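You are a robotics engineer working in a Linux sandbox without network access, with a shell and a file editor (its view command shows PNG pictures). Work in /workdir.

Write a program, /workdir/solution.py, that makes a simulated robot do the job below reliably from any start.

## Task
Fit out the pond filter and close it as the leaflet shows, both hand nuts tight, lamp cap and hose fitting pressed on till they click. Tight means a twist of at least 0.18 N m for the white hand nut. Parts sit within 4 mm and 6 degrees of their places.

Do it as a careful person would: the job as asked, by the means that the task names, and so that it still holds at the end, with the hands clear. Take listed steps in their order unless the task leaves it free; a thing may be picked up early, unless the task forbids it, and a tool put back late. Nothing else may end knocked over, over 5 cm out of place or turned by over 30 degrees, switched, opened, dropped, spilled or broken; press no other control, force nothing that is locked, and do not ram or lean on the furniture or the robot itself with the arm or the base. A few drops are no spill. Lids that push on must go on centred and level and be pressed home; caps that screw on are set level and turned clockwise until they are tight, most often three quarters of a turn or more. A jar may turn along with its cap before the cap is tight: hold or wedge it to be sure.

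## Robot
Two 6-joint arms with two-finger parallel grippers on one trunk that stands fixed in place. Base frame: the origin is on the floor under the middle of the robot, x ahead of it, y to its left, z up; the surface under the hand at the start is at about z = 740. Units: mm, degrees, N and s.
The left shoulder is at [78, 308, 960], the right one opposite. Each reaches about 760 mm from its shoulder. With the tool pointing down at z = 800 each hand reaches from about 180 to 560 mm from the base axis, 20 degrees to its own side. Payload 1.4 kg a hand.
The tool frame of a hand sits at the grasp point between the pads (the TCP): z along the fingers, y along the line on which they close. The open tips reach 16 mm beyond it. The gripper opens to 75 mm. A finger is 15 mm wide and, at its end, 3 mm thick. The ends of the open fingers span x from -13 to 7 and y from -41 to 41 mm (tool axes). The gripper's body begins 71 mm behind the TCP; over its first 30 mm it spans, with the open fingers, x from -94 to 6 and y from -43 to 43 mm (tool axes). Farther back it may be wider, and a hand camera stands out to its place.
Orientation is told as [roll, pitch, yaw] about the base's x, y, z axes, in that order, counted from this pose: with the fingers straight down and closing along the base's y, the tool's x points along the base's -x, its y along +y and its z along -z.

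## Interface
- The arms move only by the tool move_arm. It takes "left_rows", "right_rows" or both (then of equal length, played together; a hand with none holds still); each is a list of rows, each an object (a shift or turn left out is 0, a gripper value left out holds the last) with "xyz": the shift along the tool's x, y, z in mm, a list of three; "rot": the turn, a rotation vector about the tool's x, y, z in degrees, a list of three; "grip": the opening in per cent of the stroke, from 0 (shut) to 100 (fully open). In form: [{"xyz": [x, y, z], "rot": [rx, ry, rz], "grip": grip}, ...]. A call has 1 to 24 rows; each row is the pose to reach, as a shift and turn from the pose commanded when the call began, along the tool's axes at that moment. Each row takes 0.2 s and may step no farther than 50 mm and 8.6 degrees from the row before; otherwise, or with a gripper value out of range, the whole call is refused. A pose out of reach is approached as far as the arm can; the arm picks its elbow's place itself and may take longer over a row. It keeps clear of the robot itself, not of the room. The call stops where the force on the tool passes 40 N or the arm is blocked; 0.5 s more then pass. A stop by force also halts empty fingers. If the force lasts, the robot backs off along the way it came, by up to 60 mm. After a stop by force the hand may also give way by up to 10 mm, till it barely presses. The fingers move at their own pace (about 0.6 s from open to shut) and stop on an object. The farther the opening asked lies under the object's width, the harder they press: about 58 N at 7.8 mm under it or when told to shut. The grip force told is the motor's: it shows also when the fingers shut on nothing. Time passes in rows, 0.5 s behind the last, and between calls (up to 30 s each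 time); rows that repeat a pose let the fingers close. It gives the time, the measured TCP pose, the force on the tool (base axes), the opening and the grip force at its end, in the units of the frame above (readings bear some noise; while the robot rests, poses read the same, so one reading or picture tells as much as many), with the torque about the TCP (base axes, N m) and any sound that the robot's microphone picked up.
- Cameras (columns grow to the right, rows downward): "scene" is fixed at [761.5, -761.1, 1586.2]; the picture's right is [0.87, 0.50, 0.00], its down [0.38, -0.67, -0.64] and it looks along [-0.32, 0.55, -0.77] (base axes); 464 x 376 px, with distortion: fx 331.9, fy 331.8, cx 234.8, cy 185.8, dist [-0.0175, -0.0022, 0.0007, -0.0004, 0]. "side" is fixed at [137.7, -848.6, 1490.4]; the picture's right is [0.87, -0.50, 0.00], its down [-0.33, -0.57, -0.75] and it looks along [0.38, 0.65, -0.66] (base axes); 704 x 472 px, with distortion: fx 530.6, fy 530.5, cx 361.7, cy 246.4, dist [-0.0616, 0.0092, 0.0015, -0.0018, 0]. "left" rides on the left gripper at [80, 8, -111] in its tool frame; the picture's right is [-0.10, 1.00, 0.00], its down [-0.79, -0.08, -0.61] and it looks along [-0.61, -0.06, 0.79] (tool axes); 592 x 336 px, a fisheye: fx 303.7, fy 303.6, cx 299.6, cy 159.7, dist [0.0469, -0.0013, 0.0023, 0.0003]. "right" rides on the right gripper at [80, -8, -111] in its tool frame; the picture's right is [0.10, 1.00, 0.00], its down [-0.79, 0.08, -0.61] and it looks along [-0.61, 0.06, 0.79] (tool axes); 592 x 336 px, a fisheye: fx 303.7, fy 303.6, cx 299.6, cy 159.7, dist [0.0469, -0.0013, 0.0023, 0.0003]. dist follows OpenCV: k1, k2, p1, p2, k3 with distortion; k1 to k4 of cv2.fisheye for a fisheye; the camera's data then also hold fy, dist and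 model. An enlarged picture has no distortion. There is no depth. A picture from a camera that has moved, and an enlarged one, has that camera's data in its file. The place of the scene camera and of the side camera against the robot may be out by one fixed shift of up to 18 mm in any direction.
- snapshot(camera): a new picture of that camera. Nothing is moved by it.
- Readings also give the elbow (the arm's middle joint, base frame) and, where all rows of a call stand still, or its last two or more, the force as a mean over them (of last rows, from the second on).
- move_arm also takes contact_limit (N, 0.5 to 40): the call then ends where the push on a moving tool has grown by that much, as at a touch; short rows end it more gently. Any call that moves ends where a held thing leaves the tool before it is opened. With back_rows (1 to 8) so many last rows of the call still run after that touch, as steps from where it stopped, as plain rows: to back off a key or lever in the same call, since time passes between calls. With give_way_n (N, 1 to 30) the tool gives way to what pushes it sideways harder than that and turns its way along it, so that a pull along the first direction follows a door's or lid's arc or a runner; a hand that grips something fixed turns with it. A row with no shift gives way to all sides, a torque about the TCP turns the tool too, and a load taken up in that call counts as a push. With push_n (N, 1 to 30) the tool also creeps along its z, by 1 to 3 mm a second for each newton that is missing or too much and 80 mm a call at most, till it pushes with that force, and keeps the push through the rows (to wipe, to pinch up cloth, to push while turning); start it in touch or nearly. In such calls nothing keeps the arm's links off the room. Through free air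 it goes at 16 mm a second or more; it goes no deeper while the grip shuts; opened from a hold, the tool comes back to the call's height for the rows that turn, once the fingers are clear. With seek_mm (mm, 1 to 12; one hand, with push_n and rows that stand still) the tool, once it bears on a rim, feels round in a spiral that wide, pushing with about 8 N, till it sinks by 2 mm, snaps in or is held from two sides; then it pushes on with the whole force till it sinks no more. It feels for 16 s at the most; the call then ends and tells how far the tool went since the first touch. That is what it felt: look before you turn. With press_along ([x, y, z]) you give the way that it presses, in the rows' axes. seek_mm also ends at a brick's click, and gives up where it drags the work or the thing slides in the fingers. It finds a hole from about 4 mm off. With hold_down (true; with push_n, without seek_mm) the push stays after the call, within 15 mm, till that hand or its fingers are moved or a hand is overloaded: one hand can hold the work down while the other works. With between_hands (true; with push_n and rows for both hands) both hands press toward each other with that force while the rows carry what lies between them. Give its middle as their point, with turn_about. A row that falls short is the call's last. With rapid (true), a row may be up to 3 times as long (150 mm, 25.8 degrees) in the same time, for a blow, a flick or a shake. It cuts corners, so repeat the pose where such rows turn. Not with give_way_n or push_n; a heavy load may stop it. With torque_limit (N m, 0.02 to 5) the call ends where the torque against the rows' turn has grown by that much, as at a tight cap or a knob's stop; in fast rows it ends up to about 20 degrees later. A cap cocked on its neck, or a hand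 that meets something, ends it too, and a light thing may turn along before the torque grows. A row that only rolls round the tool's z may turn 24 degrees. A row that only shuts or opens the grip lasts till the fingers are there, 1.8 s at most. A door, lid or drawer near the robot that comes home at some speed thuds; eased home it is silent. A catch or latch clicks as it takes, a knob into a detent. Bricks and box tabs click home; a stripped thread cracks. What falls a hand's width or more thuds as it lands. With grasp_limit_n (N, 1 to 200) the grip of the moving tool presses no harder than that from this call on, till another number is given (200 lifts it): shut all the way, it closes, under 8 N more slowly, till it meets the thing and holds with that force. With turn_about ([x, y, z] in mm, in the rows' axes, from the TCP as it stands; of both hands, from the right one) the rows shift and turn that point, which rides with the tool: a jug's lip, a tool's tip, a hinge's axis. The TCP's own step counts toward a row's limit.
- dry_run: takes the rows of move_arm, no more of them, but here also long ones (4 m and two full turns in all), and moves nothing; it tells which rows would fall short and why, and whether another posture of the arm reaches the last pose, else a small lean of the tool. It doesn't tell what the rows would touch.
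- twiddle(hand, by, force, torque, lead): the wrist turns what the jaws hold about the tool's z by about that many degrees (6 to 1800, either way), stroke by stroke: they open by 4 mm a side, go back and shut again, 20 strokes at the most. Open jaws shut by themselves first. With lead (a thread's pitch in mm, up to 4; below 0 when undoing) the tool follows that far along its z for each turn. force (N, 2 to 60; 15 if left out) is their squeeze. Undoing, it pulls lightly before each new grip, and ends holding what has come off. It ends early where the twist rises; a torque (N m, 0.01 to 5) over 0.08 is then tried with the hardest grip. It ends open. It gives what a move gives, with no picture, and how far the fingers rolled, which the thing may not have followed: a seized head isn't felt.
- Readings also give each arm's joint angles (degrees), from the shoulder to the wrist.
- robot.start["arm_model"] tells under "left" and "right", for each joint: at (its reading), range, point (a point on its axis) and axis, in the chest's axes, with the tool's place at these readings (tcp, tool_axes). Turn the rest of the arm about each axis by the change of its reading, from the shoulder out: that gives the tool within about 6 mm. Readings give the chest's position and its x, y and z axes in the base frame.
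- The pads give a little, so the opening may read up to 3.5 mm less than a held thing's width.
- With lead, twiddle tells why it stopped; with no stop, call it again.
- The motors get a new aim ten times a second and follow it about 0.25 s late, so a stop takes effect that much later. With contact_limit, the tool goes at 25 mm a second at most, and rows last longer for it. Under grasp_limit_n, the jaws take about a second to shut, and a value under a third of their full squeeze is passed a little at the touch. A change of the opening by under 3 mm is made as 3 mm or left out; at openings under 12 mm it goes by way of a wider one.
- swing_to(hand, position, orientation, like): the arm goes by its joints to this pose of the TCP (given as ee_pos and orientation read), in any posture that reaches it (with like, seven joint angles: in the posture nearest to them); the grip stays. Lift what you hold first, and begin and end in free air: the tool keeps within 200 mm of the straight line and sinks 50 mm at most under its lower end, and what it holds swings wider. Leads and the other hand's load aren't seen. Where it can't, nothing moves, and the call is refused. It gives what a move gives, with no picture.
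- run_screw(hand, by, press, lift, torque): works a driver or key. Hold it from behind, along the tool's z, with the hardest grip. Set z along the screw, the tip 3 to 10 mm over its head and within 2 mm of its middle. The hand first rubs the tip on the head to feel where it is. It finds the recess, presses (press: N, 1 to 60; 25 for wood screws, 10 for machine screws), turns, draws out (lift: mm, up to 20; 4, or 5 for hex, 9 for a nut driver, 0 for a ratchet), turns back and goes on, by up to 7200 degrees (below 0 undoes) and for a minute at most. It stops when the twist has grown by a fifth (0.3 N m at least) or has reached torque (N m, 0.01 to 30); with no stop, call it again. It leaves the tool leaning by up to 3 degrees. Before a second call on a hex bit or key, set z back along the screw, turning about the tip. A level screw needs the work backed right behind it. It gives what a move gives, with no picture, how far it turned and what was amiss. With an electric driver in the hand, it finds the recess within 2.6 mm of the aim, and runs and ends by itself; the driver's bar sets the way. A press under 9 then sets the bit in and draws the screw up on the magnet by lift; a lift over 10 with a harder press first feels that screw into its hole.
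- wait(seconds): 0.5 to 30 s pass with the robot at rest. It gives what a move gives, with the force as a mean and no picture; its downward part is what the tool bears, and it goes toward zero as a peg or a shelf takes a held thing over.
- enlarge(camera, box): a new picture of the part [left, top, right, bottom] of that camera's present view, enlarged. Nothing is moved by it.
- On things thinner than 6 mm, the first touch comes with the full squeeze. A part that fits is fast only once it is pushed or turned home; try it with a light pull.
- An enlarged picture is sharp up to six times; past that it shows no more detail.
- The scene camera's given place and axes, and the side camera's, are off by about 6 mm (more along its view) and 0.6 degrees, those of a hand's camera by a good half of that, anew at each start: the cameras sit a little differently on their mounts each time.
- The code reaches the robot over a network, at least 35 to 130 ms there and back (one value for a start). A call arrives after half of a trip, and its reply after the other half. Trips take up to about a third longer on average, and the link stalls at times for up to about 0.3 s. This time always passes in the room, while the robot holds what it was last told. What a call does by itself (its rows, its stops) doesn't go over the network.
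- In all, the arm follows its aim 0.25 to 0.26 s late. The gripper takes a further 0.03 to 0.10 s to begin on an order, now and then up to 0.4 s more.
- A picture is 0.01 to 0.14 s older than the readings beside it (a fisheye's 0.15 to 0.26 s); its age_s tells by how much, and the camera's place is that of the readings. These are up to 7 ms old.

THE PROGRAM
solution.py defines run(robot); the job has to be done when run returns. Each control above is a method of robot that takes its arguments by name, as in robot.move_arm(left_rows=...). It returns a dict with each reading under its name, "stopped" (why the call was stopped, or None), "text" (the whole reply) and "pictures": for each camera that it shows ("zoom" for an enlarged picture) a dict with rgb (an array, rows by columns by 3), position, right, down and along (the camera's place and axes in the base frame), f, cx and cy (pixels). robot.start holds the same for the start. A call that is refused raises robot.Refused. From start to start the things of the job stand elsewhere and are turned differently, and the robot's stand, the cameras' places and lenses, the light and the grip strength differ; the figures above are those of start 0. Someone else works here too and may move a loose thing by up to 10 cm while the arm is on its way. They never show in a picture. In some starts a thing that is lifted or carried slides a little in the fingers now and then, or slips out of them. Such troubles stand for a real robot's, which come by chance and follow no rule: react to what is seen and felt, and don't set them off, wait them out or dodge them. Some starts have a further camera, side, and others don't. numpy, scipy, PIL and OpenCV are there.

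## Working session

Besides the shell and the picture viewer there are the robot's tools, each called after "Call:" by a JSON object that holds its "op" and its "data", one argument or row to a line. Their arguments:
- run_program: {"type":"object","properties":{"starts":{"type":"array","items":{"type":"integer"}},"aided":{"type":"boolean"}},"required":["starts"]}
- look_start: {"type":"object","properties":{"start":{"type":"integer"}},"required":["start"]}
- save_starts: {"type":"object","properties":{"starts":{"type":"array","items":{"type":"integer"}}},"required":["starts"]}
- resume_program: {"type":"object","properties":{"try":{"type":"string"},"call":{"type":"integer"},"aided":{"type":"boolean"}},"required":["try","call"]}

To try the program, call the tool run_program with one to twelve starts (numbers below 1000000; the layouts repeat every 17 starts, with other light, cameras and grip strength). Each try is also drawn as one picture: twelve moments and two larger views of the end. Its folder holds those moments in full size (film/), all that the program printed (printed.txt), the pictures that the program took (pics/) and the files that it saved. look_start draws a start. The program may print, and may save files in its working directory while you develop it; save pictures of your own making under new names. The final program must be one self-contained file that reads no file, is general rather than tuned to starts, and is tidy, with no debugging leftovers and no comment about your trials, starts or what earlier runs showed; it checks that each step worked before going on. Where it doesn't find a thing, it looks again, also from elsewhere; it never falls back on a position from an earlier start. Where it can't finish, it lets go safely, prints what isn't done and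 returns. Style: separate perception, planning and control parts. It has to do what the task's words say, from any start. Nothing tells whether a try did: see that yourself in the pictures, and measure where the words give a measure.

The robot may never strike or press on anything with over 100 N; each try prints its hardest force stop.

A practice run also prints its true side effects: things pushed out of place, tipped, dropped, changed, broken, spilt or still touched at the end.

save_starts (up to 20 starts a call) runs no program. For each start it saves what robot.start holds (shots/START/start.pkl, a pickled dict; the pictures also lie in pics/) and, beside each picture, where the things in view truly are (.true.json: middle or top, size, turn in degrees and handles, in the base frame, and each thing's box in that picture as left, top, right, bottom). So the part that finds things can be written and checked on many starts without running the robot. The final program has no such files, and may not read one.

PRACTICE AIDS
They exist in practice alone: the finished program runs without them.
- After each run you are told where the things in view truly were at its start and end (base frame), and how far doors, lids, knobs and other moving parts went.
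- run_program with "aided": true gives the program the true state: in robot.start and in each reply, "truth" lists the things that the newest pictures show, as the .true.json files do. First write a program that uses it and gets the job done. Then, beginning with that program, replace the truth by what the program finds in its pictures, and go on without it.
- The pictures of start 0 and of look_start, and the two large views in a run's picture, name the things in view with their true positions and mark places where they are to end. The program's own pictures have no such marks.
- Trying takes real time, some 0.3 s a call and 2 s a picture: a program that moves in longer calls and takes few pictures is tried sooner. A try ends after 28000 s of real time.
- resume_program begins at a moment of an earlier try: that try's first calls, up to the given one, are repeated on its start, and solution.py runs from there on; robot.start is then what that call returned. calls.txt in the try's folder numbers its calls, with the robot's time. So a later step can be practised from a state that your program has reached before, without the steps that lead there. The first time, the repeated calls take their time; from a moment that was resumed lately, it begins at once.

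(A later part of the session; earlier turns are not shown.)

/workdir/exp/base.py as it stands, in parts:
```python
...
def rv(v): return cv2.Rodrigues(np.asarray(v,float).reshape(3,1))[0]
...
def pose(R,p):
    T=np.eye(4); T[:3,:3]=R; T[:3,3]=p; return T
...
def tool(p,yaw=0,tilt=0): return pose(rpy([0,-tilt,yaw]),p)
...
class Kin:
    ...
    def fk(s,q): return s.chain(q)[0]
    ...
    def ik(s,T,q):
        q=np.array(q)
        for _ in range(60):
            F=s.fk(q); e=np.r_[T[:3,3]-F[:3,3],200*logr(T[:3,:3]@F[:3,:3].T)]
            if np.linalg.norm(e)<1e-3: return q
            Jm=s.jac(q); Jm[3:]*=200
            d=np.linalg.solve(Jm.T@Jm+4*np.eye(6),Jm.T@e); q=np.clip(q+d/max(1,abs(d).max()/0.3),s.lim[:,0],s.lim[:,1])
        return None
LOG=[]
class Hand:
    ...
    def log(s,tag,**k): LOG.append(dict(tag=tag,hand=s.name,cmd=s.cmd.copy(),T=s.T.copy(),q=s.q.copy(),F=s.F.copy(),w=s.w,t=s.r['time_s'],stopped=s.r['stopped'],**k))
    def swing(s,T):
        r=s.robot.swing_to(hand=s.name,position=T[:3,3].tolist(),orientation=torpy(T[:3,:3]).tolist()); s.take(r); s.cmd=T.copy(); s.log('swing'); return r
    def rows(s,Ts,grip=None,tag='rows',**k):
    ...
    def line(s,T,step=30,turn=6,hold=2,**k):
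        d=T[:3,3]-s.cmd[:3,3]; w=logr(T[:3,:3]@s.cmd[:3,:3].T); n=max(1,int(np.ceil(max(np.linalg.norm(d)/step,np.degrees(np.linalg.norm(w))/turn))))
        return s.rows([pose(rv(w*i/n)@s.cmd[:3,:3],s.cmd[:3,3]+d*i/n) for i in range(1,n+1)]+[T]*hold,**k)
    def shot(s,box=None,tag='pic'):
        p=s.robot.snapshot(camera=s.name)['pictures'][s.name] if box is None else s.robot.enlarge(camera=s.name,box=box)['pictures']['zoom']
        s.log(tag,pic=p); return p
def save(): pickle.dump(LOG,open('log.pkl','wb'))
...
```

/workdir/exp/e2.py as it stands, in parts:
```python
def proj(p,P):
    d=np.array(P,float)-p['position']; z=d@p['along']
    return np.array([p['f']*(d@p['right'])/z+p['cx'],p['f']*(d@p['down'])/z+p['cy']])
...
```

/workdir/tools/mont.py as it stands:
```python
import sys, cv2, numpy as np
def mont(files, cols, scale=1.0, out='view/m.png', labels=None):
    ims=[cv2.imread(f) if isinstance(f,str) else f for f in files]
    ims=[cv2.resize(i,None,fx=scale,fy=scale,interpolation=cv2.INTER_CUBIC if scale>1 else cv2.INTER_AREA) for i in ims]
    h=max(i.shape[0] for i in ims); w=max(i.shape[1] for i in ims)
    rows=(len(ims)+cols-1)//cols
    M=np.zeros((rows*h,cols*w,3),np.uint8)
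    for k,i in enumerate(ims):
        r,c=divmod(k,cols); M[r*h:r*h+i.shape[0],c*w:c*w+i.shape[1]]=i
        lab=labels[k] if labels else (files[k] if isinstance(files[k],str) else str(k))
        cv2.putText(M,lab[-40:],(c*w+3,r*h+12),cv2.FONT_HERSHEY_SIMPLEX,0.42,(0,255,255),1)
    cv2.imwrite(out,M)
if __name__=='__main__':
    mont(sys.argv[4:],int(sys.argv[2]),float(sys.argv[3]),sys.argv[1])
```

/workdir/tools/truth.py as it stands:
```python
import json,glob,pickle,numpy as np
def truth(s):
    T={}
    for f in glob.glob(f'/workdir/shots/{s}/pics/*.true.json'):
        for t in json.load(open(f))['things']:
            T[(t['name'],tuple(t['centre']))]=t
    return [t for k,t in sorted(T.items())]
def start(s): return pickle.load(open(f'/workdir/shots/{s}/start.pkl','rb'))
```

Call:
{"op": "run_program", "data": {
  "starts": [3,11],
  "aided": true
}}

```text
start 3: the program ran to its end; ended at 12 s after 38 calls; force stops 0; side effects: none; picture: runs/005_start3/film.png
truly, at the start (base frame, mm): filter tank middle [421.0, 44.0, 804.0], turned -99.0 degrees; yellow divider middle [208.0, 119.0, 792.0], turned -10.0 degrees; white divider middle [251.0, 111.0, 792.0], turned -10.0 degrees; grey standpipe middle [570.0, 69.0, 784.0], turned 151.0 degrees; orange cartridge middle [390.0, 392.0, 786.0], turned -138.0 degrees; purple cartridge middle [484.0, 471.0, 786.0], turned 145.0 degrees; blue filter pad middle [647.0, 443.0, 787.0], turned -178.0 degrees; red filter pad middle [503.0, 263.0, 787.0], turned -86.0 degrees; green filter pad middle [513.0, 392.0, 787.0], turned -97.0 degrees; black filter brush middle [201.0, 255.0, 786.0], turned -102.0 degrees; black filter brush middle [253.0, 382.0, 786.0], turned -47.0 degrees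; black filter brush middle [220.0, 455.0, 786.0], turned -140.0 degrees; green filter lid middle [410.0, -222.0, 755.0], turned 0.0 degrees; ultraviolet lamp middle [209.0, 7.0, 801.0], turned -100.0 degrees; white hand nut middle [276.0, -407.0, 749.0], turned -124.0 degrees; white hand nut middle [501.0, -358.0, 749.0], turned 172.0 degrees
truly, at the end (base frame, mm): filter tank middle [421.0, 44.0, 804.0], turned -99.0 degrees; yellow divider middle [208.0, 119.0, 792.0], turned -10.0 degrees; white divider middle [251.0, 111.0, 792.0], turned -10.0 degrees; grey standpipe middle [570.0, 69.0, 784.0], turned 151.0 degrees; orange cartridge middle [390.0, 392.0, 786.0], turned -138.0 degrees; purple cartridge middle [484.0, 471.0, 786.0], turned 145.0 degrees; blue filter pad middle [647.0, 443.0, 787.0], turned -178.0 degrees; red filter pad middle [503.0, 263.0, 787.0], turned -86.0 degrees; green filter pad middle [513.0, 392.0, 787.0], turned -97.0 degrees; black filter brush middle [201.0, 255.0, 786.0], turned -102.0 degrees; black filter brush middle [253.0, 382.0, 786.0], turned -47.0 degrees; black filter brush middle [220.0, 455.0, 786.0], turned -140.0 degrees; green filter lid middle [410.0, -222.0, 755.0], turned 0.0 degrees; ultraviolet lamp middle [209.0, 7.0, 801.0], turned -100.0 degrees; white hand nut middle [276.0, -407.0, 749.0], turned -124.0 degrees; white hand nut middle [501.0, -358.0, 749.0], turned 172.0 degrees

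start 11: the program ran to its end; ended at 13 s after 39 calls; force stops 0; side effects: none; picture: runs/005_start11/film.png
truly, at the start (base frame, mm): filter tank middle [402.0, 72.0, 804.0], turned -93.0 degrees; yellow divider middle [224.0, 50.0, 792.0], turned 3.0 degrees; white divider middle [268.0, 53.0, 792.0], turned 3.0 degrees; grey standpipe middle [238.0, 249.0, 784.0], turned -97.0 degrees; orange cartridge middle [477.0, 503.0, 786.0], turned -152.0 degrees; purple cartridge middle [617.0, 489.0, 786.0], turned -88.0 degrees; blue filter pad middle [470.0, 386.0, 787.0], turned -76.0 degrees; red filter pad middle [560.0, 89.0, 787.0], turned -164.0 degrees; green filter pad middle [375.0, 286.0, 787.0], turned -97.0 degrees; black filter brush middle [668.0, 331.0, 786.0], turned 179.0 degrees; black filter brush middle [230.0, 411.0, 786.0], turned 173.0 degrees; black filter brush middle [327.0, 524.0, 786.0], turned -171.0 degrees; green filter lid middle [388.0, -199.0, 755.0], turned 3.0 degrees; ultraviolet lamp middle [250.0, -58.0, 801.0], turned -87.0 degrees; white hand nut middle [499.0, -467.0, 749.0], turned 154.0 degrees; white hand nut middle [385.0, -360.0, 749.0], turned -128.0 degrees
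truly, at the end (base frame, mm): filter tank middle [402.0, 72.0, 804.0], turned -93.0 degrees; yellow divider middle [224.0, 50.0, 792.0], turned 3.0 degrees; white divider middle [268.0, 53.0, 792.0], turned 3.0 degrees; grey standpipe middle [238.0, 249.0, 784.0], turned -97.0 degrees; orange cartridge middle [477.0, 503.0, 786.0], turned -152.0 degrees; purple cartridge middle [617.0, 489.0, 786.0], turned -88.0 degrees; blue filter pad middle [470.0, 386.0, 787.0], turned -76.0 degrees; red filter pad middle [560.0, 89.0, 787.0], turned -164.0 degrees; green filter pad middle [375.0, 286.0, 787.0], turned -97.0 degrees; black filter brush middle [668.0, 331.0, 786.0], turned 179.0 degrees; black filter brush middle [230.0, 411.0, 786.0], turned 173.0 degrees; black filter brush middle [327.0, 524.0, 786.0], turned -171.0 degrees; green filter lid middle [388.0, -199.0, 755.0], turned 3.0 degrees; ultraviolet lamp middle [250.0, -58.0, 801.0], turned -87.0 degrees; white hand nut middle [499.0, -467.0, 749.0], turned 154.0 degrees; white hand nut middle [385.0, -360.0, 749.0], turned -128.0 degrees
```

```bash
cd /workdir; ls -d runs/*; ls -l --time-style=full-iso runs/*start3/printed.txt runs/*start11/printed.txt runs/*start11/log.pkl runs/*start3/log.pkl
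```

```text
runs/002_start0
runs/003_start3
runs/003_start8
runs/004_start8
runs/005_start11
runs/005_start3
-rw-r--r-- 1 agent agent        0 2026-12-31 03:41:22.650449178 +0000 runs/003_start3/printed.txt
-rw-r--r-- 1 agent agent 31862403 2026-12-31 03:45:53.250462114 +0000 runs/005_start11/log.pkl
-rw-r--r-- 1 agent agent        0 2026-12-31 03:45:21.530403587 +0000 runs/005_start11/printed.txt
-rw-r--r-- 1 agent agent 31333063 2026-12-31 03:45:42.350461593 +0000 runs/005_start3/log.pkl
-rw-r--r-- 1 agent agent        0 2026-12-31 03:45:22.282622118 +0000 runs/005_start3/printed.txt
```

```bash
cd /workdir; python3 - <<'EOF'
import sys,pickle; sys.path.insert(0,'tools')
from mont import *
for s,o in ((3,'m'),(11,'m2')):
    L=[l for l in pickle.load(open(f'runs/005_start{s}/log.pkl','rb')) if 'pic' in l]
    print([(i,l['tag'],l['cam']) for i,l in enumerate(L)])
    L=[l for l in L if l['cam']=='side']
    mont([l['pic']['rgb'][:,:,::-1].copy() for l in L],6,0.5,f'view/{o}.png',[str(i)+l['tag'] for i,l in enumerate(L)])
EOF
```

```text
[(0, 'yellow divider', 'side'), (1, 'white divider', 'side'), (2, 'grey standpipe', 'side'), (3, 'orange cartridge', 'side'), (4, 'purple cartridge', 'side'), (5, 'blue filter pad', 'side'), (6, 'red filter pad', 'side'), (7, 'green filter pad', 'side'), (8, 'black filter brush', 'side'), (9, 'black filter brush', 'side'), (10, 'black filter brush', 'side'), (11, 'ultraviolet lamp', 'side'), (12, 'white hand nut', 'side'), (13, 'white hand nut', 'side'), (14, 'filter tank-100', 'side'), (15, 'filter tank0', 'side'), (16, 'filter tank100', 'side'), (17, 'green filter lid-100', 'side'), (18, 'green filter lid0', 'side'), (19, 'green filter lid100', 'side'), (20, 'yel', 'side'), (21, 'yel', 'side'), (22, 'yel', 'side'), (23, 'pur', 'side'),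 (24, 'pur', 'side'), (25, 'pur', 'side'), (26, 'yellow divider', 'scene'), (27, 'purple cartridge', 'scene'), (28, 'filter tank-100', 'scene'), (29, 'filter tank0', 'scene'), (30, 'filter tank100', 'scene'), (31, 'yel', 'scene'), (32, 'yel', 'scene'), (33, 'yel', 'scene'), (34, 'pur', 'scene'), (35, 'pur', 'scene')]
[(0, 'yellow divider', 'side'), (1, 'white divider', 'side'), (2, 'grey standpipe', 'side'), (3, 'orange cartridge', 'side'), (4, 'purple cartridge', 'side'), (5, 'blue filter pad', 'side'), (6, 'red filter pad', 'side'), (7, 'green filter pad', 'side'), (8, 'black filter brush', 'side'), (9, 'black filter brush', 'side'), (10, 'black filter brush', 'side'), (11, 'ultraviolet lamp', 'side'), (12, 'white hand nut', 'side'), (13, 'white hand nut', 'side'), (14, 'filter tank-100', 'side'), (15, 'filter tank0', 'side'), (16, 'filter tank100', 'side'), (17, 'green filter lid-100', 'side'), (18, 'green filter lid0', 'side'), (19, 'green filter lid100', 'side'), (20, 'yel', 'side'), (21, 'yel', 'side'), (22, 'yel', 'side'), (23, 'pur', 'side'), (24, 'pur', 'side'), (25, 'pur', 'side'), (26, 'yellow divider', 'scene'), (27, 'purple cartridge', 'scene'), (28, 'filter tank-100', 'scene'), (29, 'filter tank0', 'scene'), (30, 'filter tank100', 'scene'), (31, 'yel', 'scene'), (32, 'yel', 'scene'), (33, 'yel', 'scene'), (34, 'pur', 'scene'), (35, 'pur', 'scene'), (36, 'pur', 'scene')]
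```

View /workdir/view/m.png

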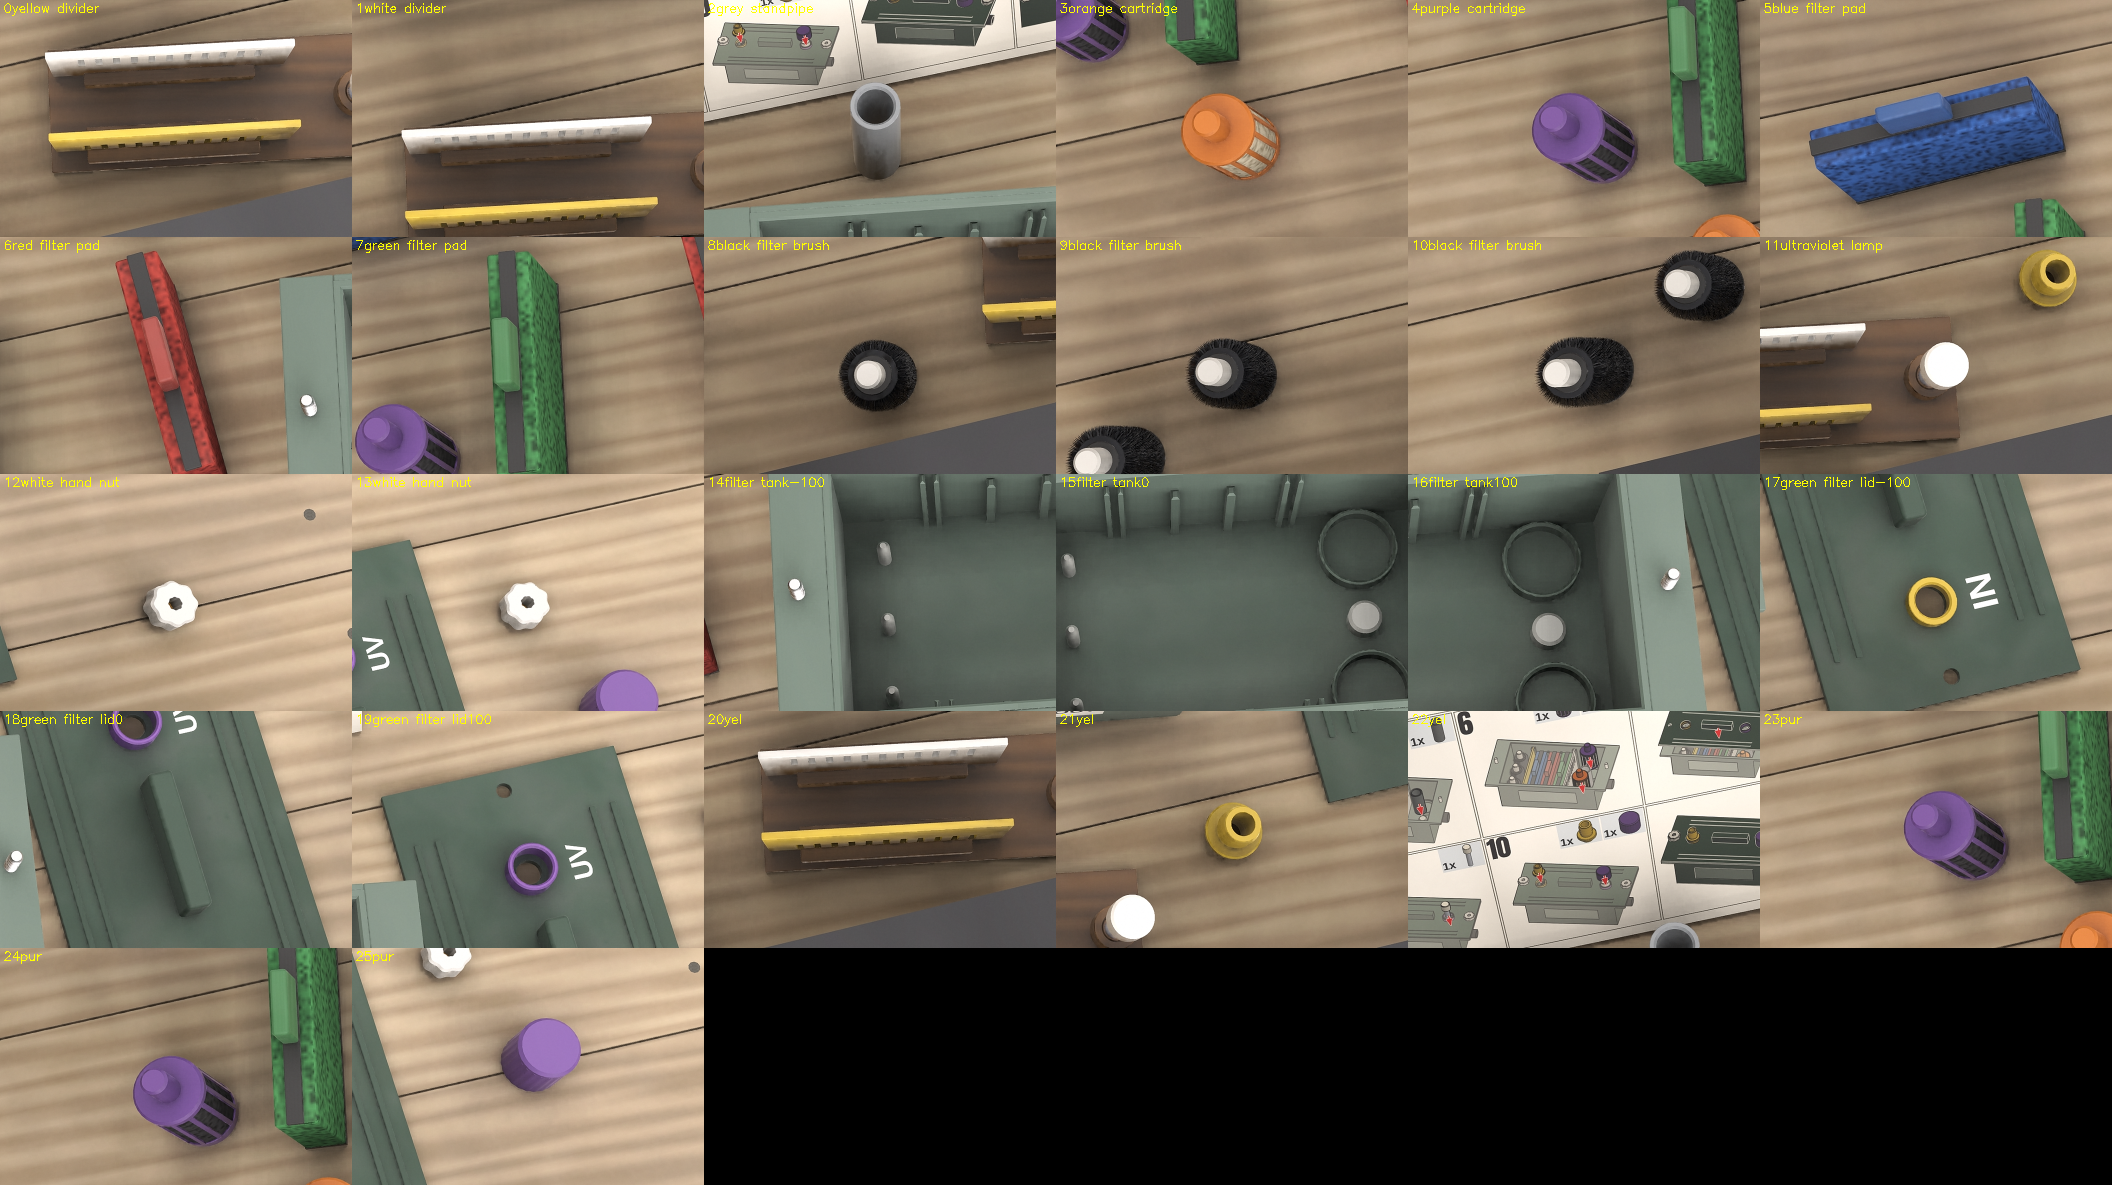

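View /workdir/view/m2.png

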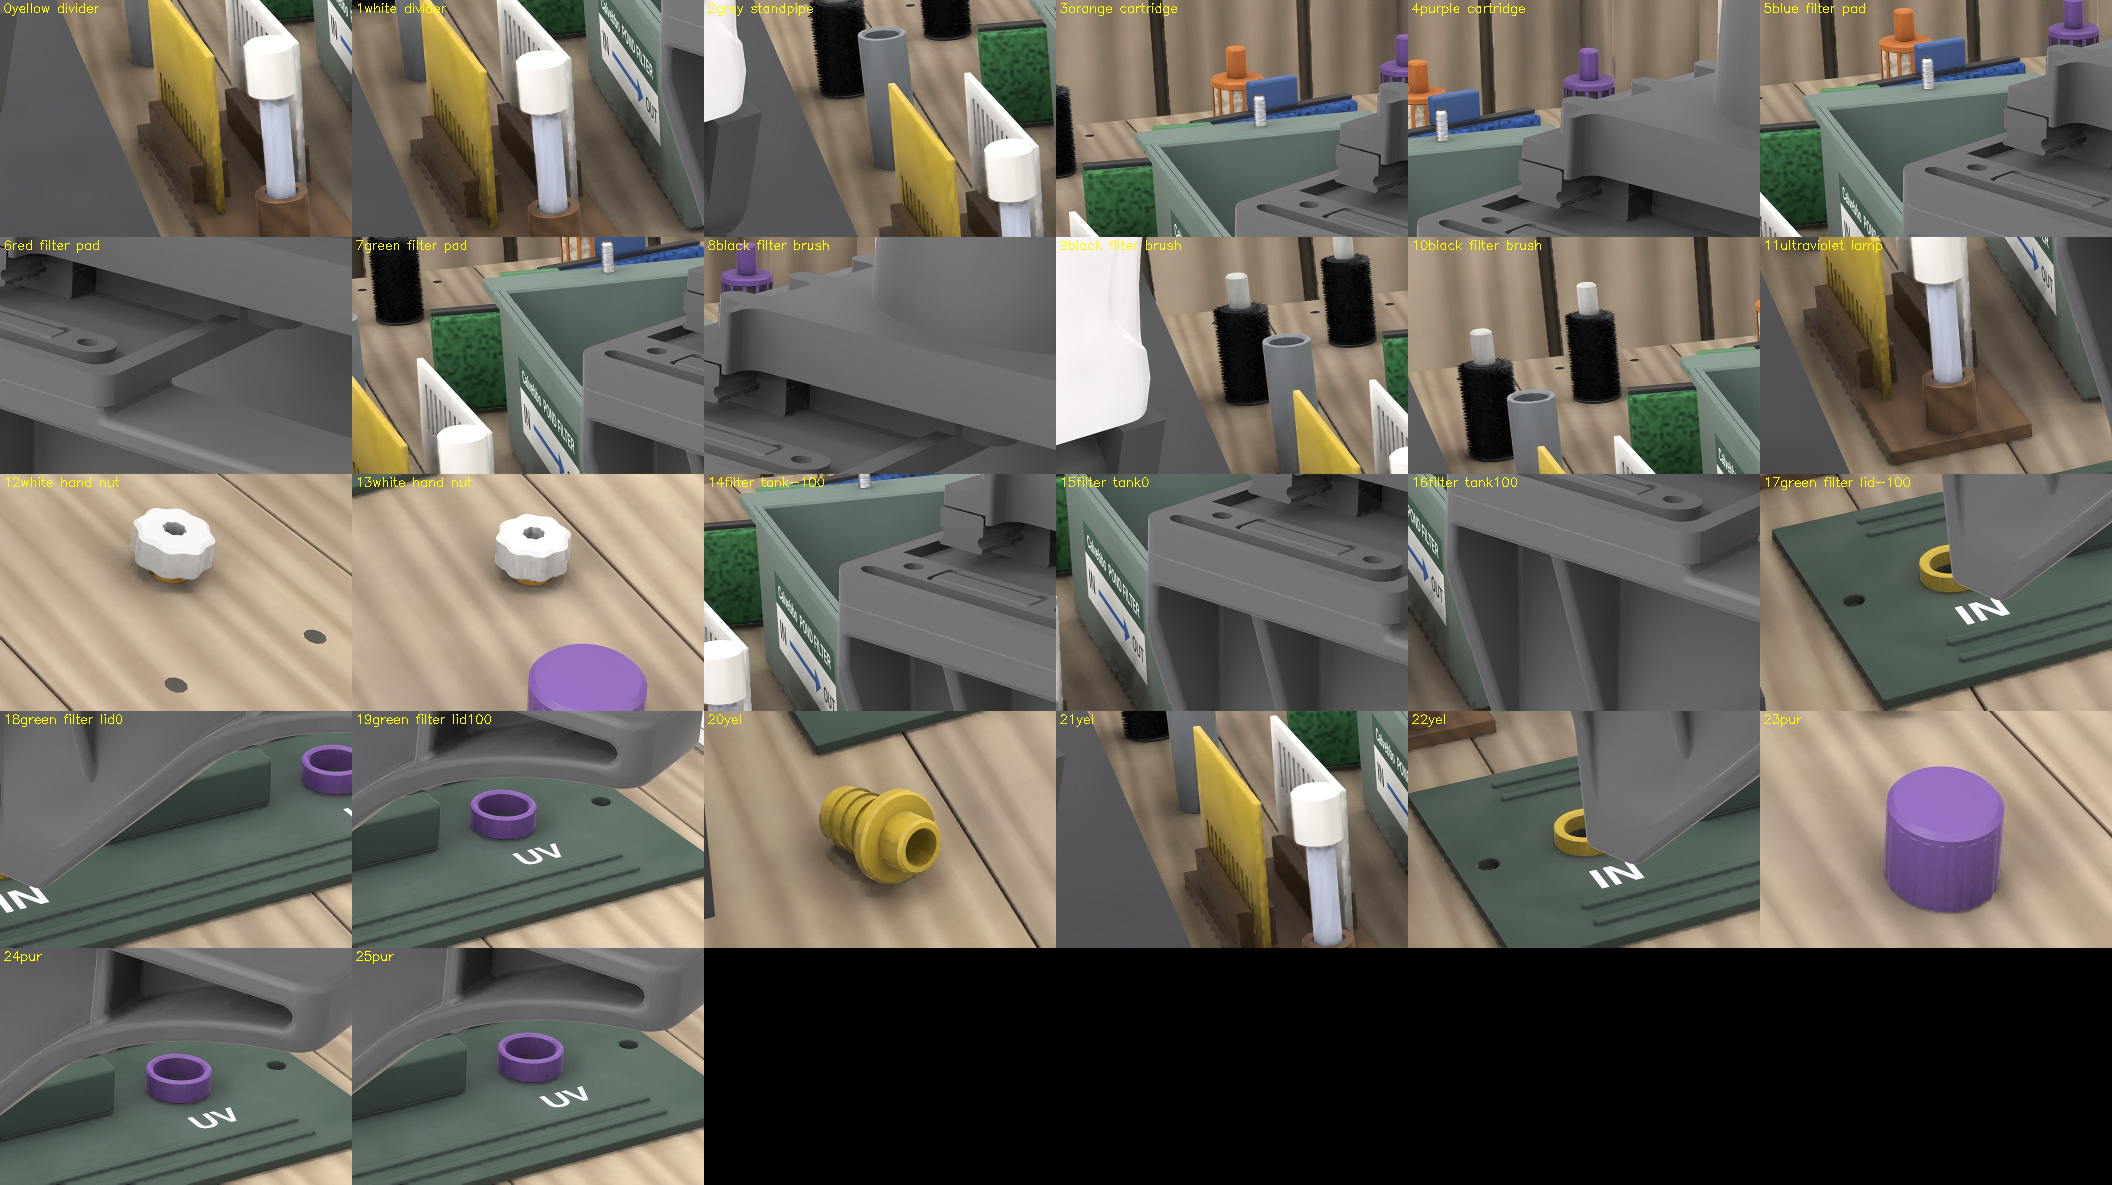

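```bash
cd /workdir; cat > tools/rect.py <<'EOF'
import numpy as np, cv2, pickle
def proj(p,P):
    d=np.asarray(P,float)-p['position']; z=d@p['along']
    return np.stack([p['f']*(d@p['right'])/z+p['cx'],p['f']*(d@p['down'])/z+p['cy']],-1)
def rect(pics,o,u,v,ur,vr,s=4,grid=10,gain=1.0):
    U,V=np.meshgrid(np.arange(ur[0],ur[1],1/s),np.arange(vr[1],vr[0],-1/s))
    P=np.array(o)+U[...,None]*np.array(u)+V[...,None]*np.array(v)
    out=np.zeros(U.shape+(3,),np.uint8); best=np.zeros(U.shape)
    for p in pics:
        x=proj(p,P).astype(np.float32); h,w=p['rgb'].shape[:2]
        m=np.minimum(np.minimum(x[...,0],w-1-x[...,0]),np.minimum(x[...,1],h-1-x[...,1]))
        im=cv2.remap(p['rgb'][:,:,::-1].copy(),x[...,0].copy(),x[...,1].copy(),cv2.INTER_CUBIC)
        k=m>best; out[k]=im[k]; best[k]=m[k]
    out=np.clip(out*gain,0,255).astype(np.uint8); g=out.copy()
    for a in range(int(np.ceil(ur[0]/grid))*grid,int(ur[1]),grid):
        x=int(round((a-ur[0])*s)); cv2.line(g,(x,0),(x,9999),(0,0,255) if a%50==0 else (255,255,0),1)
    for a in range(int(np.ceil(vr[0]/grid))*grid,int(vr[1]),grid):
        y=int(round((vr[1]-a)*s)); cv2.line(g,(0,y),(9999,y),(0,0,255) if a%50==0 else (255,255,0),1)
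    out=cv2.addWeighted(out,0.75,g,0.25,0)
    for a in range(int(np.ceil(ur[0]/grid))*grid,int(ur[1]),grid):
        if a%20==0: cv2.putText(out,str(a),(int((a-ur[0])*s)-8,out.shape[0]-4),0,0.35,(0,255,255),1)
    for a in range(int(np.ceil(vr[0]/grid))*grid,int(vr[1]),grid):
        if a%20==0: cv2.putText(out,str(a),(0,int((vr[1]-a)*s)+4),0,0.35,(0,255,255),1)
    return out
def ray(p,uv):
    d=p['along']+p['right']*(uv[0]-p['cx'])/p['f']+p['down']*(uv[1]-p['cy'])/p['f']; return d/np.linalg.norm(d)
def resect(pics,obs):
    from scipy.optimize import least_squares
    p0=pics[0]
    def app(x,p):
        R=cv2.Rodrigues(x[3:]/1000)[0]; q=dict(p); q['position']=p['position']+x[:3]
        for k in('right','down','along'): q[k]=R@p[k]
        return q
    r=least_squares(lambda x:np.r_[np.concatenate([proj(app(x,pics[i]),P)-uv for i,uv,P in obs])/2,x[:3]/15,x[3:]/10],np.zeros(6))
    print('resect',r.x.round(1),r.fun[:-6].round(1))
    return [app(r.x,p) for p in pics]
EOF
python3 - <<'EOF'
import sys,pickle; sys.path.insert(0,'tools')
from mont import *; from rect import *
L=[l['pic'] for l in pickle.load(open(f'runs/005_start3/log.pkl','rb')) if 'pic' in l and l['cam']=='side']
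def o(i,x,y,P): return (i,np.array([(x-352*(i%6))*2,(y-237*(i//6))*2]),P)
obs=[o(2,875.5,106,[570,69,828]),o(3,1206.5,122,[390,392,832]),o(4,1552.5,122,[484,471,832]),o(8,868,374,[201,255,832]),o(9,1209.5,371,[253,382,832]),o(10,1557,373,[220,455,832]),o(11,1946.5,364,[209,7,854]),o(12,175.5,603,[276,-407,759]),o(13,527.5,602,[501,-358,759])]
L=resect(L,obs); pickle.dump(L,open('view/s3.pkl','wb'))
a=np.radians(-99); u=[np.cos(a),np.sin(a),0]; v=[-np.sin(a),np.cos(a),0]
A=rect(L,[421,44,850],u,v,(-170,170),(-90,90),3,gain=1.3); B=rect(L,[421,44,745],u,v,(-170,170),(-90,90),3,gain=1.6)
C=rect(L,[410,-222,745],[1,0,0],[0,1,0],(-170,170),(-90,90),3,gain=1.5)
D=rect(L,[421,44,740]+70*np.array(v),u,[0,0,1],(-170,170),(-20,130),3,gain=1.6)
mont([A,B,C,D],2,1,'view/m.png')
EOF
```

```text
resect [ 2.7 -8.  -9.1  3.7 -6.7 -2. ] [-0.5  0.8  0.6  1.7  0.7 -3.3  0.2 -0.1 -0.5  0.6 -0.1  0.9 -0.3  0.
  0.  -0.2 -0.2 -0.5]
```

View /workdir/view/m.png

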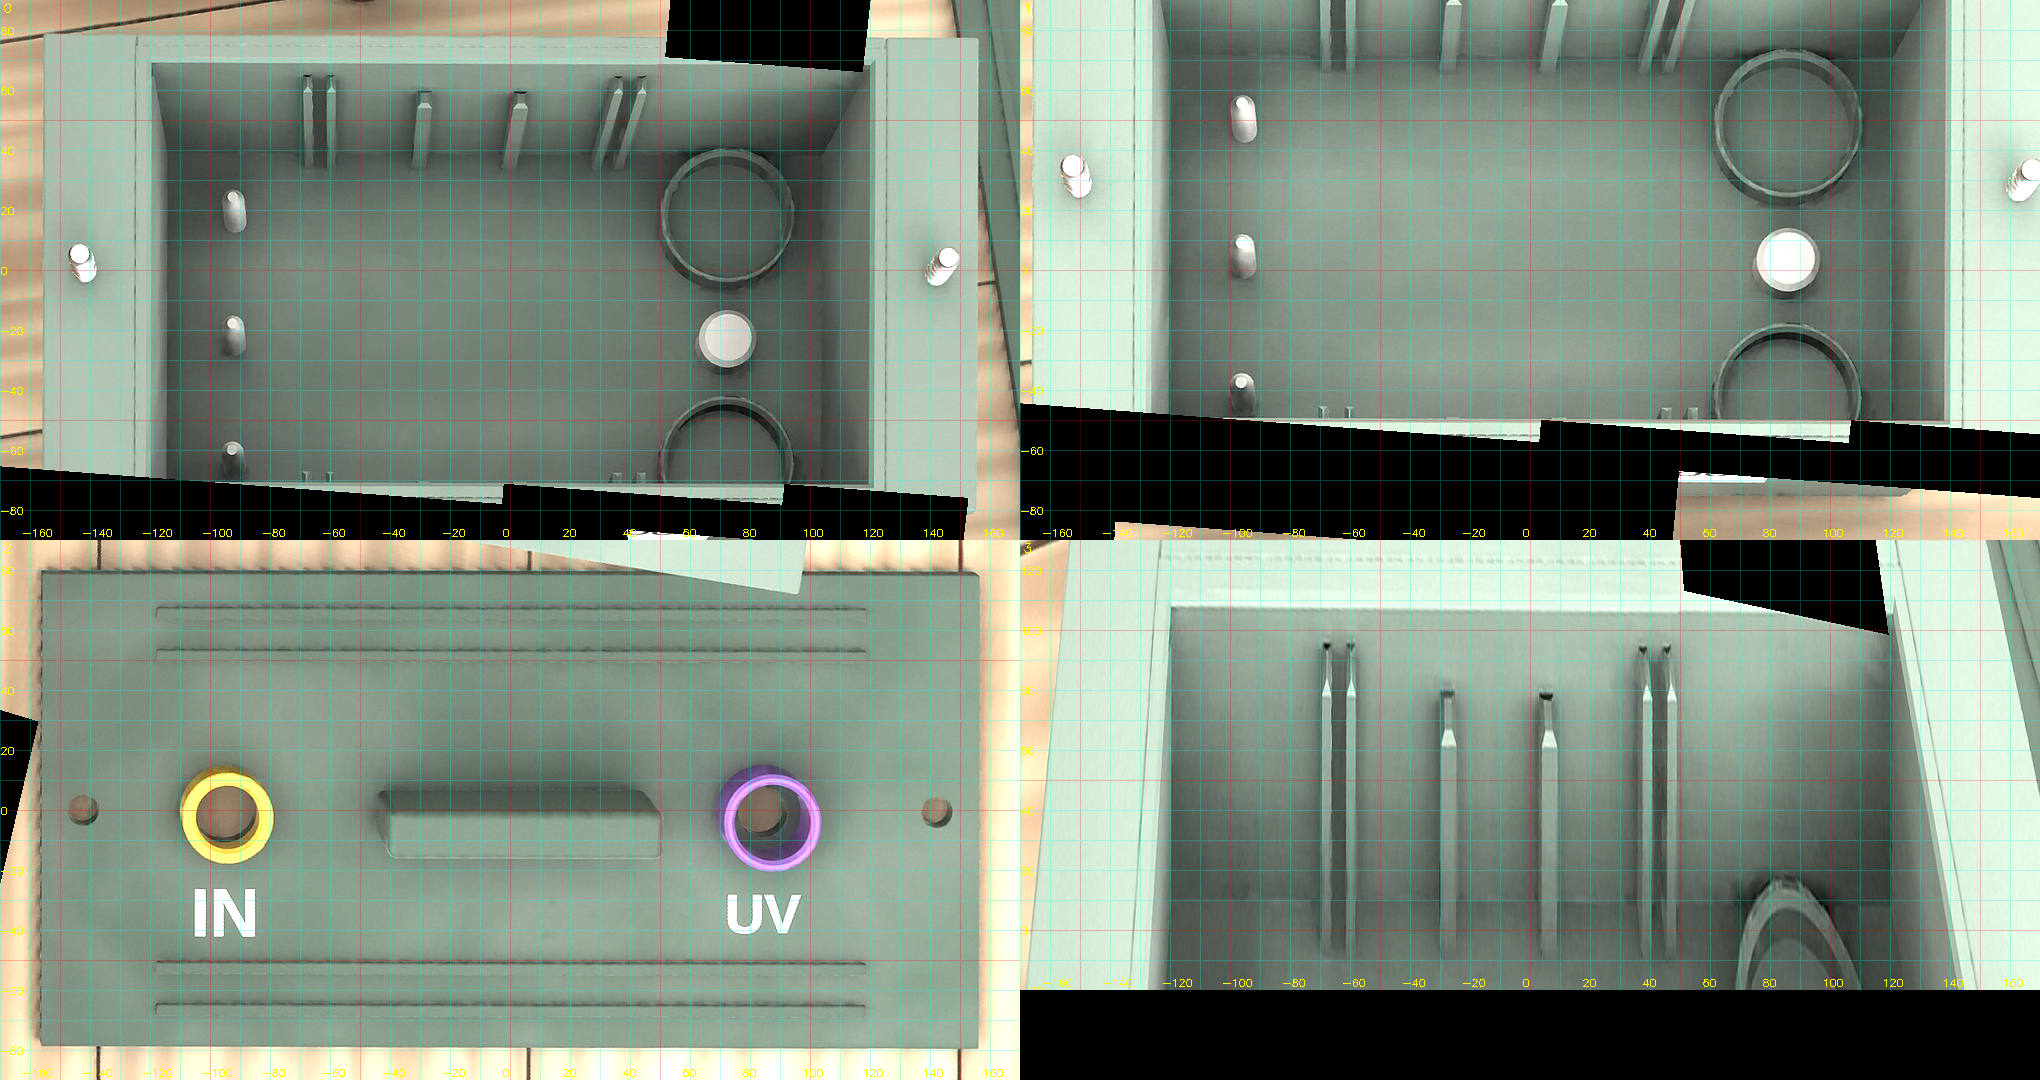

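```bash
cd /workdir; cat > exp/e3.py <<'EOF'
def projf(p,P):
    d=np.array(P,float)-p['position']; c=np.array([d@p['right'],d@p['down'],d@p['along']])
    return cv2.fisheye.projectPoints(c.reshape(1,1,3),np.zeros(3),np.zeros(3),np.array([[p['f'],0,p['cx']],[0,p['fy'],p['cy']],[0,0,1]]),p['dist'])[0].ravel()
def run(robot):
    rng=np.random.default_rng(1)
    H={n:Hand(robot,n) for n in ('left','right')}
    LOG.append(dict(tag='start',start=robot.start))
    tank=[t for t in robot.start['truth'] if t['name']=='filter tank'][0]; c=np.array(tank['centre'])
    park={'left':tool([200,560,1000],60,0),'right':tool([200,-560,1000],-60,0)}
    for n in H: H[n].swing(park[n])
    for n,sg in (('left',1),('right',-1)):
        h=H[n]; k=0; qc=h.kin.ik(h.cmd,h.q)
        while k<36:
            yaw=rng.uniform(-110,50)*sg; tilt=rng.uniform(-25,35); z=rng.uniform(900,1020)
            T=tool([0,0,z],yaw,tilt); T[:3,:3]=T[:3,:3]@rv([rng.normal()*0.1,0,0])
            look=T[:3,:3]@np.array([-0.35,0,0.93]); cam=T[:3,:3]@[80,0,-111]+T[:3,3]
            hit=cam+look*(820-cam[2])/look[2]
            T[:2,3]=c[:2]+rng.uniform(-1,1,2)*[40,130]-hit[:2]
            if T[0,3]>c[0]+90 or T[0,3]<230: continue
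            q=h.kin.ik(T,qc)
            if q is None or (q<h.kin.lim[:,0]+.08).any() or (q>h.kin.lim[:,1]-.08).any() or q[2]>2.8: continue
            m=max(2,int(np.abs(q-qc).max()/0.07)+1)
            Ts=[h.kin.fk(qc+(q-qc)*i/m) for i in range(1,m+1)]
            if min(t[2,3] for t in Ts)<895: continue
            try: h.rows(Ts+[Ts[-1]]*3,tag='move')
            except robot.Refused as e: print(e); continue
            LOG[-1]['qc']=q; LOG[-1]['qc0']=qc
            qc=q; k+=1
            p=h.shot(tag='full'); u=projf(p,c+[0,0,20]); w=130; u=np.clip(u,[w,w],[592-w,336-w])
            h.shot([int(u[0]-w),int(u[1]-w),int(u[0]+w),int(u[1]+w)],tag='zoom')
        h.line(pose(h.cmd[:3,:3],np.r_[h.cmd[:2,3],max(h.cmd[2,3],950)])); h.swing(park[n])
    h=H['right']
    h.line(tool([400,-420,930],-20,0))
    for g in (100,70,40,20,0):
        h.rows([h.cmd]*5,grip=g); h.shot(tag='fing'); h.shot([150,40,450,336],tag='fingz')
    for b in ([0,0,592,336],[100,0,500,200],[280,140,320,180]):
        z=h.shot(b,tag='ztest'); print(b,z['rgb'].shape,z['f'],z['cx'],z['cy'])
    save()
EOF
cat exp/base.py exp/e3.py > solution.py
```

```text
(no output)
```

Call:
{"op": "run_program", "data": {
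  "starts": [3,8],
  "aided": true
}}

```text
start 3: the program ran to its end; ended at 349 s after 254 calls; force stops 0; side effects: none; picture: runs/006_start3/film.png
truly, at the start (base frame, mm): filter tank middle [421.0, 44.0, 804.0], turned -99.0 degrees; yellow divider middle [208.0, 119.0, 792.0], turned -10.0 degrees; white divider middle [251.0, 111.0, 792.0], turned -10.0 degrees; grey standpipe middle [570.0, 69.0, 784.0], turned 151.0 degrees; orange cartridge middle [390.0, 392.0, 786.0], turned -138.0 degrees; purple cartridge middle [484.0, 471.0, 786.0], turned 145.0 degrees; blue filter pad middle [647.0, 443.0, 787.0], turned -178.0 degrees; red filter pad middle [503.0, 263.0, 787.0], turned -86.0 degrees; green filter pad middle [513.0, 392.0, 787.0], turned -97.0 degrees; black filter brush middle [201.0, 255.0, 786.0], turned -102.0 degrees; black filter brush middle [253.0, 382.0, 786.0], turned -47.0 degrees; black filter brush middle [220.0, 455.0, 786.0], turned -140.0 degrees; green filter lid middle [410.0, -222.0, 755.0], turned 0.0 degrees; ultraviolet lamp middle [209.0, 7.0, 801.0], turned -100.0 degrees; white hand nut middle [276.0, -407.0, 749.0], turned -124.0 degrees; white hand nut middle [501.0, -358.0, 749.0], turned 172.0 degrees
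truly, at the end (base frame, mm): filter tank middle [421.0, 44.0, 804.0], turned -99.0 degrees; yellow divider middle [208.0, 119.0, 792.0], turned -10.0 degrees; white divider middle [251.0, 111.0, 792.0], turned -10.0 degrees; grey standpipe middle [570.0, 69.0, 784.0], turned 151.0 degrees; orange cartridge middle [390.0, 392.0, 786.0], turned -138.0 degrees; purple cartridge middle [484.0, 471.0, 786.0], turned 145.0 degrees; blue filter pad middle [647.0, 443.0, 787.0], turned -178.0 degrees; red filter pad middle [503.0, 263.0, 787.0], turned -86.0 degrees; green filter pad middle [513.0, 392.0, 787.0], turned -97.0 degrees; black filter brush middle [201.0, 255.0, 786.0], turned -102.0 degrees; black filter brush middle [253.0, 382.0, 786.0], turned -47.0 degrees; black filter brush middle [220.0, 455.0, 786.0], turned -140.0 degrees; green filter lid middle [410.0, -222.0, 755.0], turned 0.0 degrees; ultraviolet lamp middle [209.0, 7.0, 801.0], turned -100.0 degrees; white hand nut middle [276.0, -407.0, 749.0], turned -124.0 degrees; white hand nut middle [501.0, -358.0, 749.0], turned 172.0 degrees
[0, 0, 592, 336] (592, 592, 3) 186.8 302.8 285.0
[100, 0, 500, 200] (592, 592, 3) 355.6 295.0 387.0
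[280, 140, 320, 180] (592, 592, 3) 2208.4 292.8 293.8

start 8: the program ran to its end; ended at 344 s after 257 calls; force stops 0; side effects: none; picture: runs/006_start8/film.png
truly, at the start (base frame, mm): filter tank middle [523.0, 46.0, 804.0], turned 93.0 degrees; yellow divider middle [305.0, 106.0, 792.0], turned -23.0 degrees; white divider middle [345.0, 89.0, 792.0], turned -23.0 degrees; grey standpipe middle [362.0, 379.0, 784.0], turned -32.0 degrees; orange cartridge middle [446.0, 320.0, 786.0], turned -163.0 degrees; purple cartridge middle [364.0, 258.0, 786.0], turned 41.0 degrees; blue filter pad middle [549.0, 368.0, 787.0], turned 173.0 degrees; red filter pad middle [305.0, 435.0, 787.0], turned -86.0 degrees; green filter pad middle [612.0, 245.0, 787.0], turned -98.0 degrees; black filter brush middle [424.0, 464.0, 786.0], turned -51.0 degrees; black filter brush middle [623.0, 369.0, 786.0], turned -175.0 degrees; black filter brush middle [687.0, 426.0, 786.0], turned 156.0 degrees; green filter lid middle [401.0, -300.0, 755.0], turned 2.0 degrees; ultraviolet lamp middle [282.0, -4.0, 801.0], turned -113.0 degrees; white hand nut middle [469.0, -159.0, 749.0], turned 16.0 degrees; white hand nut middle [619.0, -419.0, 749.0], turned -166.0 degrees
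truly, at the end (base frame, mm): filter tank middle [523.0, 46.0, 804.0], turned 93.0 degrees; yellow divider middle [305.0, 106.0, 792.0], turned -23.0 degrees; white divider middle [345.0, 89.0, 792.0], turned -23.0 degrees; grey standpipe middle [362.0, 379.0, 784.0], turned -32.0 degrees; orange cartridge middle [446.0, 320.0, 786.0], turned -163.0 degrees; purple cartridge middle [364.0, 258.0, 786.0], turned 41.0 degrees; blue filter pad middle [549.0, 368.0, 787.0], turned 173.0 degrees; red filter pad middle [305.0, 435.0, 787.0], turned -86.0 degrees; green filter pad middle [612.0, 245.0, 787.0], turned -98.0 degrees; black filter brush middle [424.0, 464.0, 786.0], turned -51.0 degrees; black filter brush middle [623.0, 369.0, 786.0], turned -175.0 degrees; black filter brush middle [687.0, 426.0, 786.0], turned 156.0 degrees; green filter lid middle [401.0, -300.0, 755.0], turned 2.0 degrees; ultraviolet lamp middle [282.0, -4.0, 801.0], turned -113.0 degrees; white hand nut middle [469.0, -159.0, 749.0], turned 16.0 degrees; white hand nut middle [619.0, -419.0, 749.0], turned -166.0 degrees
[0, 0, 592, 336] (592, 592, 3) 186.8 302.8 285.0
[100, 0, 500, 200] (592, 592, 3) 355.6 295.0 387.0
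[280, 140, 320, 180] (592, 592, 3) 2208.4 292.8 293.8
```

```bash
cd /workdir
python3 - <<'EOF'
import sys,pickle; sys.path.insert(0,'tools')
from mont import *
L=pickle.load(open(f'runs/006_start3/log.pkl','rb'))
F=[l for l in L if l['tag']=='full']; Z=[l for l in L if l['tag']=='fing']+[l for l in L if l['tag'] in('fingz',)][::4]+[l for l in L if l['tag']=='ztest'][:1]
mont([l['pic']['rgb'][:,:,::-1].copy() for l in F[::9]+Z[:5:4]+Z[2:3]+Z[1:2]],3,1,'view/m.png')
mont([l['pic']['rgb'][:,:,::-1].copy() for l in Z[5:]],3,1,'view/m2.png')
print([l['w'] for l in Z])
from math import degrees
for s in (3,8):
  L=pickle.load(open(f'runs/006_start{s}/log.pkl','rb'))
  for hand in('left','right'):
    M=[l for l in L if 'qc' in l and l['hand']==hand]
    for j in range(6):
        e=np.degrees([l['qc'][j]-l['q'][j] for l in M]); d=np.degrees([l['qc'][j]-l['qc0'][j] for l in M])
        print(s,hand,j,'up %.2f+-%.2f down %.2f+-%.2f'%(e[d>5].mean(),e[d>5].std(),e[d<-5].mean(),e[d<-5].std()))
EOF
```

```text
[75.0, 53.0, 30.0, 15.0, 0.0, 75.0, 0.0, 0.0]
3 left 0 up 0.35+-0.15 down -0.34+-0.13
3 left 1 up 1.42+-0.20 down -1.71+-0.26
3 left 2 up 0.90+-0.25 down -1.29+-0.37
3 left 3 up 1.09+-0.30 down -1.14+-0.30
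3 left 4 up 1.19+-0.12 down -1.20+-0.09
3 left 5 up 0.84+-0.10 down -0.71+-0.16
3 right 0 up 0.26+-0.10 down -0.21+-0.16
3 right 1 up 1.41+-0.25 down -1.56+-0.29
3 right 2 up 0.93+-0.25 down -1.23+-0.35
3 right 3 up 0.96+-0.29 down -1.03+-0.23
3 right 4 up 0.92+-0.08 down -0.92+-0.16
3 right 5 up 0.99+-0.15 down -1.00+-0.13
8 left 0 up 0.22+-0.10 down -0.25+-0.12
8 left 1 up 1.53+-0.29 down -1.91+-0.30
8 left 2 up 0.81+-0.29 down -1.15+-0.61
8 left 3 up 1.15+-0.34 down -1.24+-0.18
8 left 4 up 0.89+-0.08 down -0.86+-0.14
8 left 5 up 0.72+-0.14 down -0.72+-0.10
8 right 0 up 0.21+-0.20 down -0.45+-0.12
8 right 1 up 1.63+-0.46 down -1.85+-0.39
8 right 2 up 0.97+-0.33 down -1.53+-0.63
8 right 3 up 1.20+-0.31 down -1.04+-0.37
8 right 4 up 1.03+-0.13 down -1.10+-0.13
8 right 5 up 0.88+-0.10 down -1.07+-0.19
```

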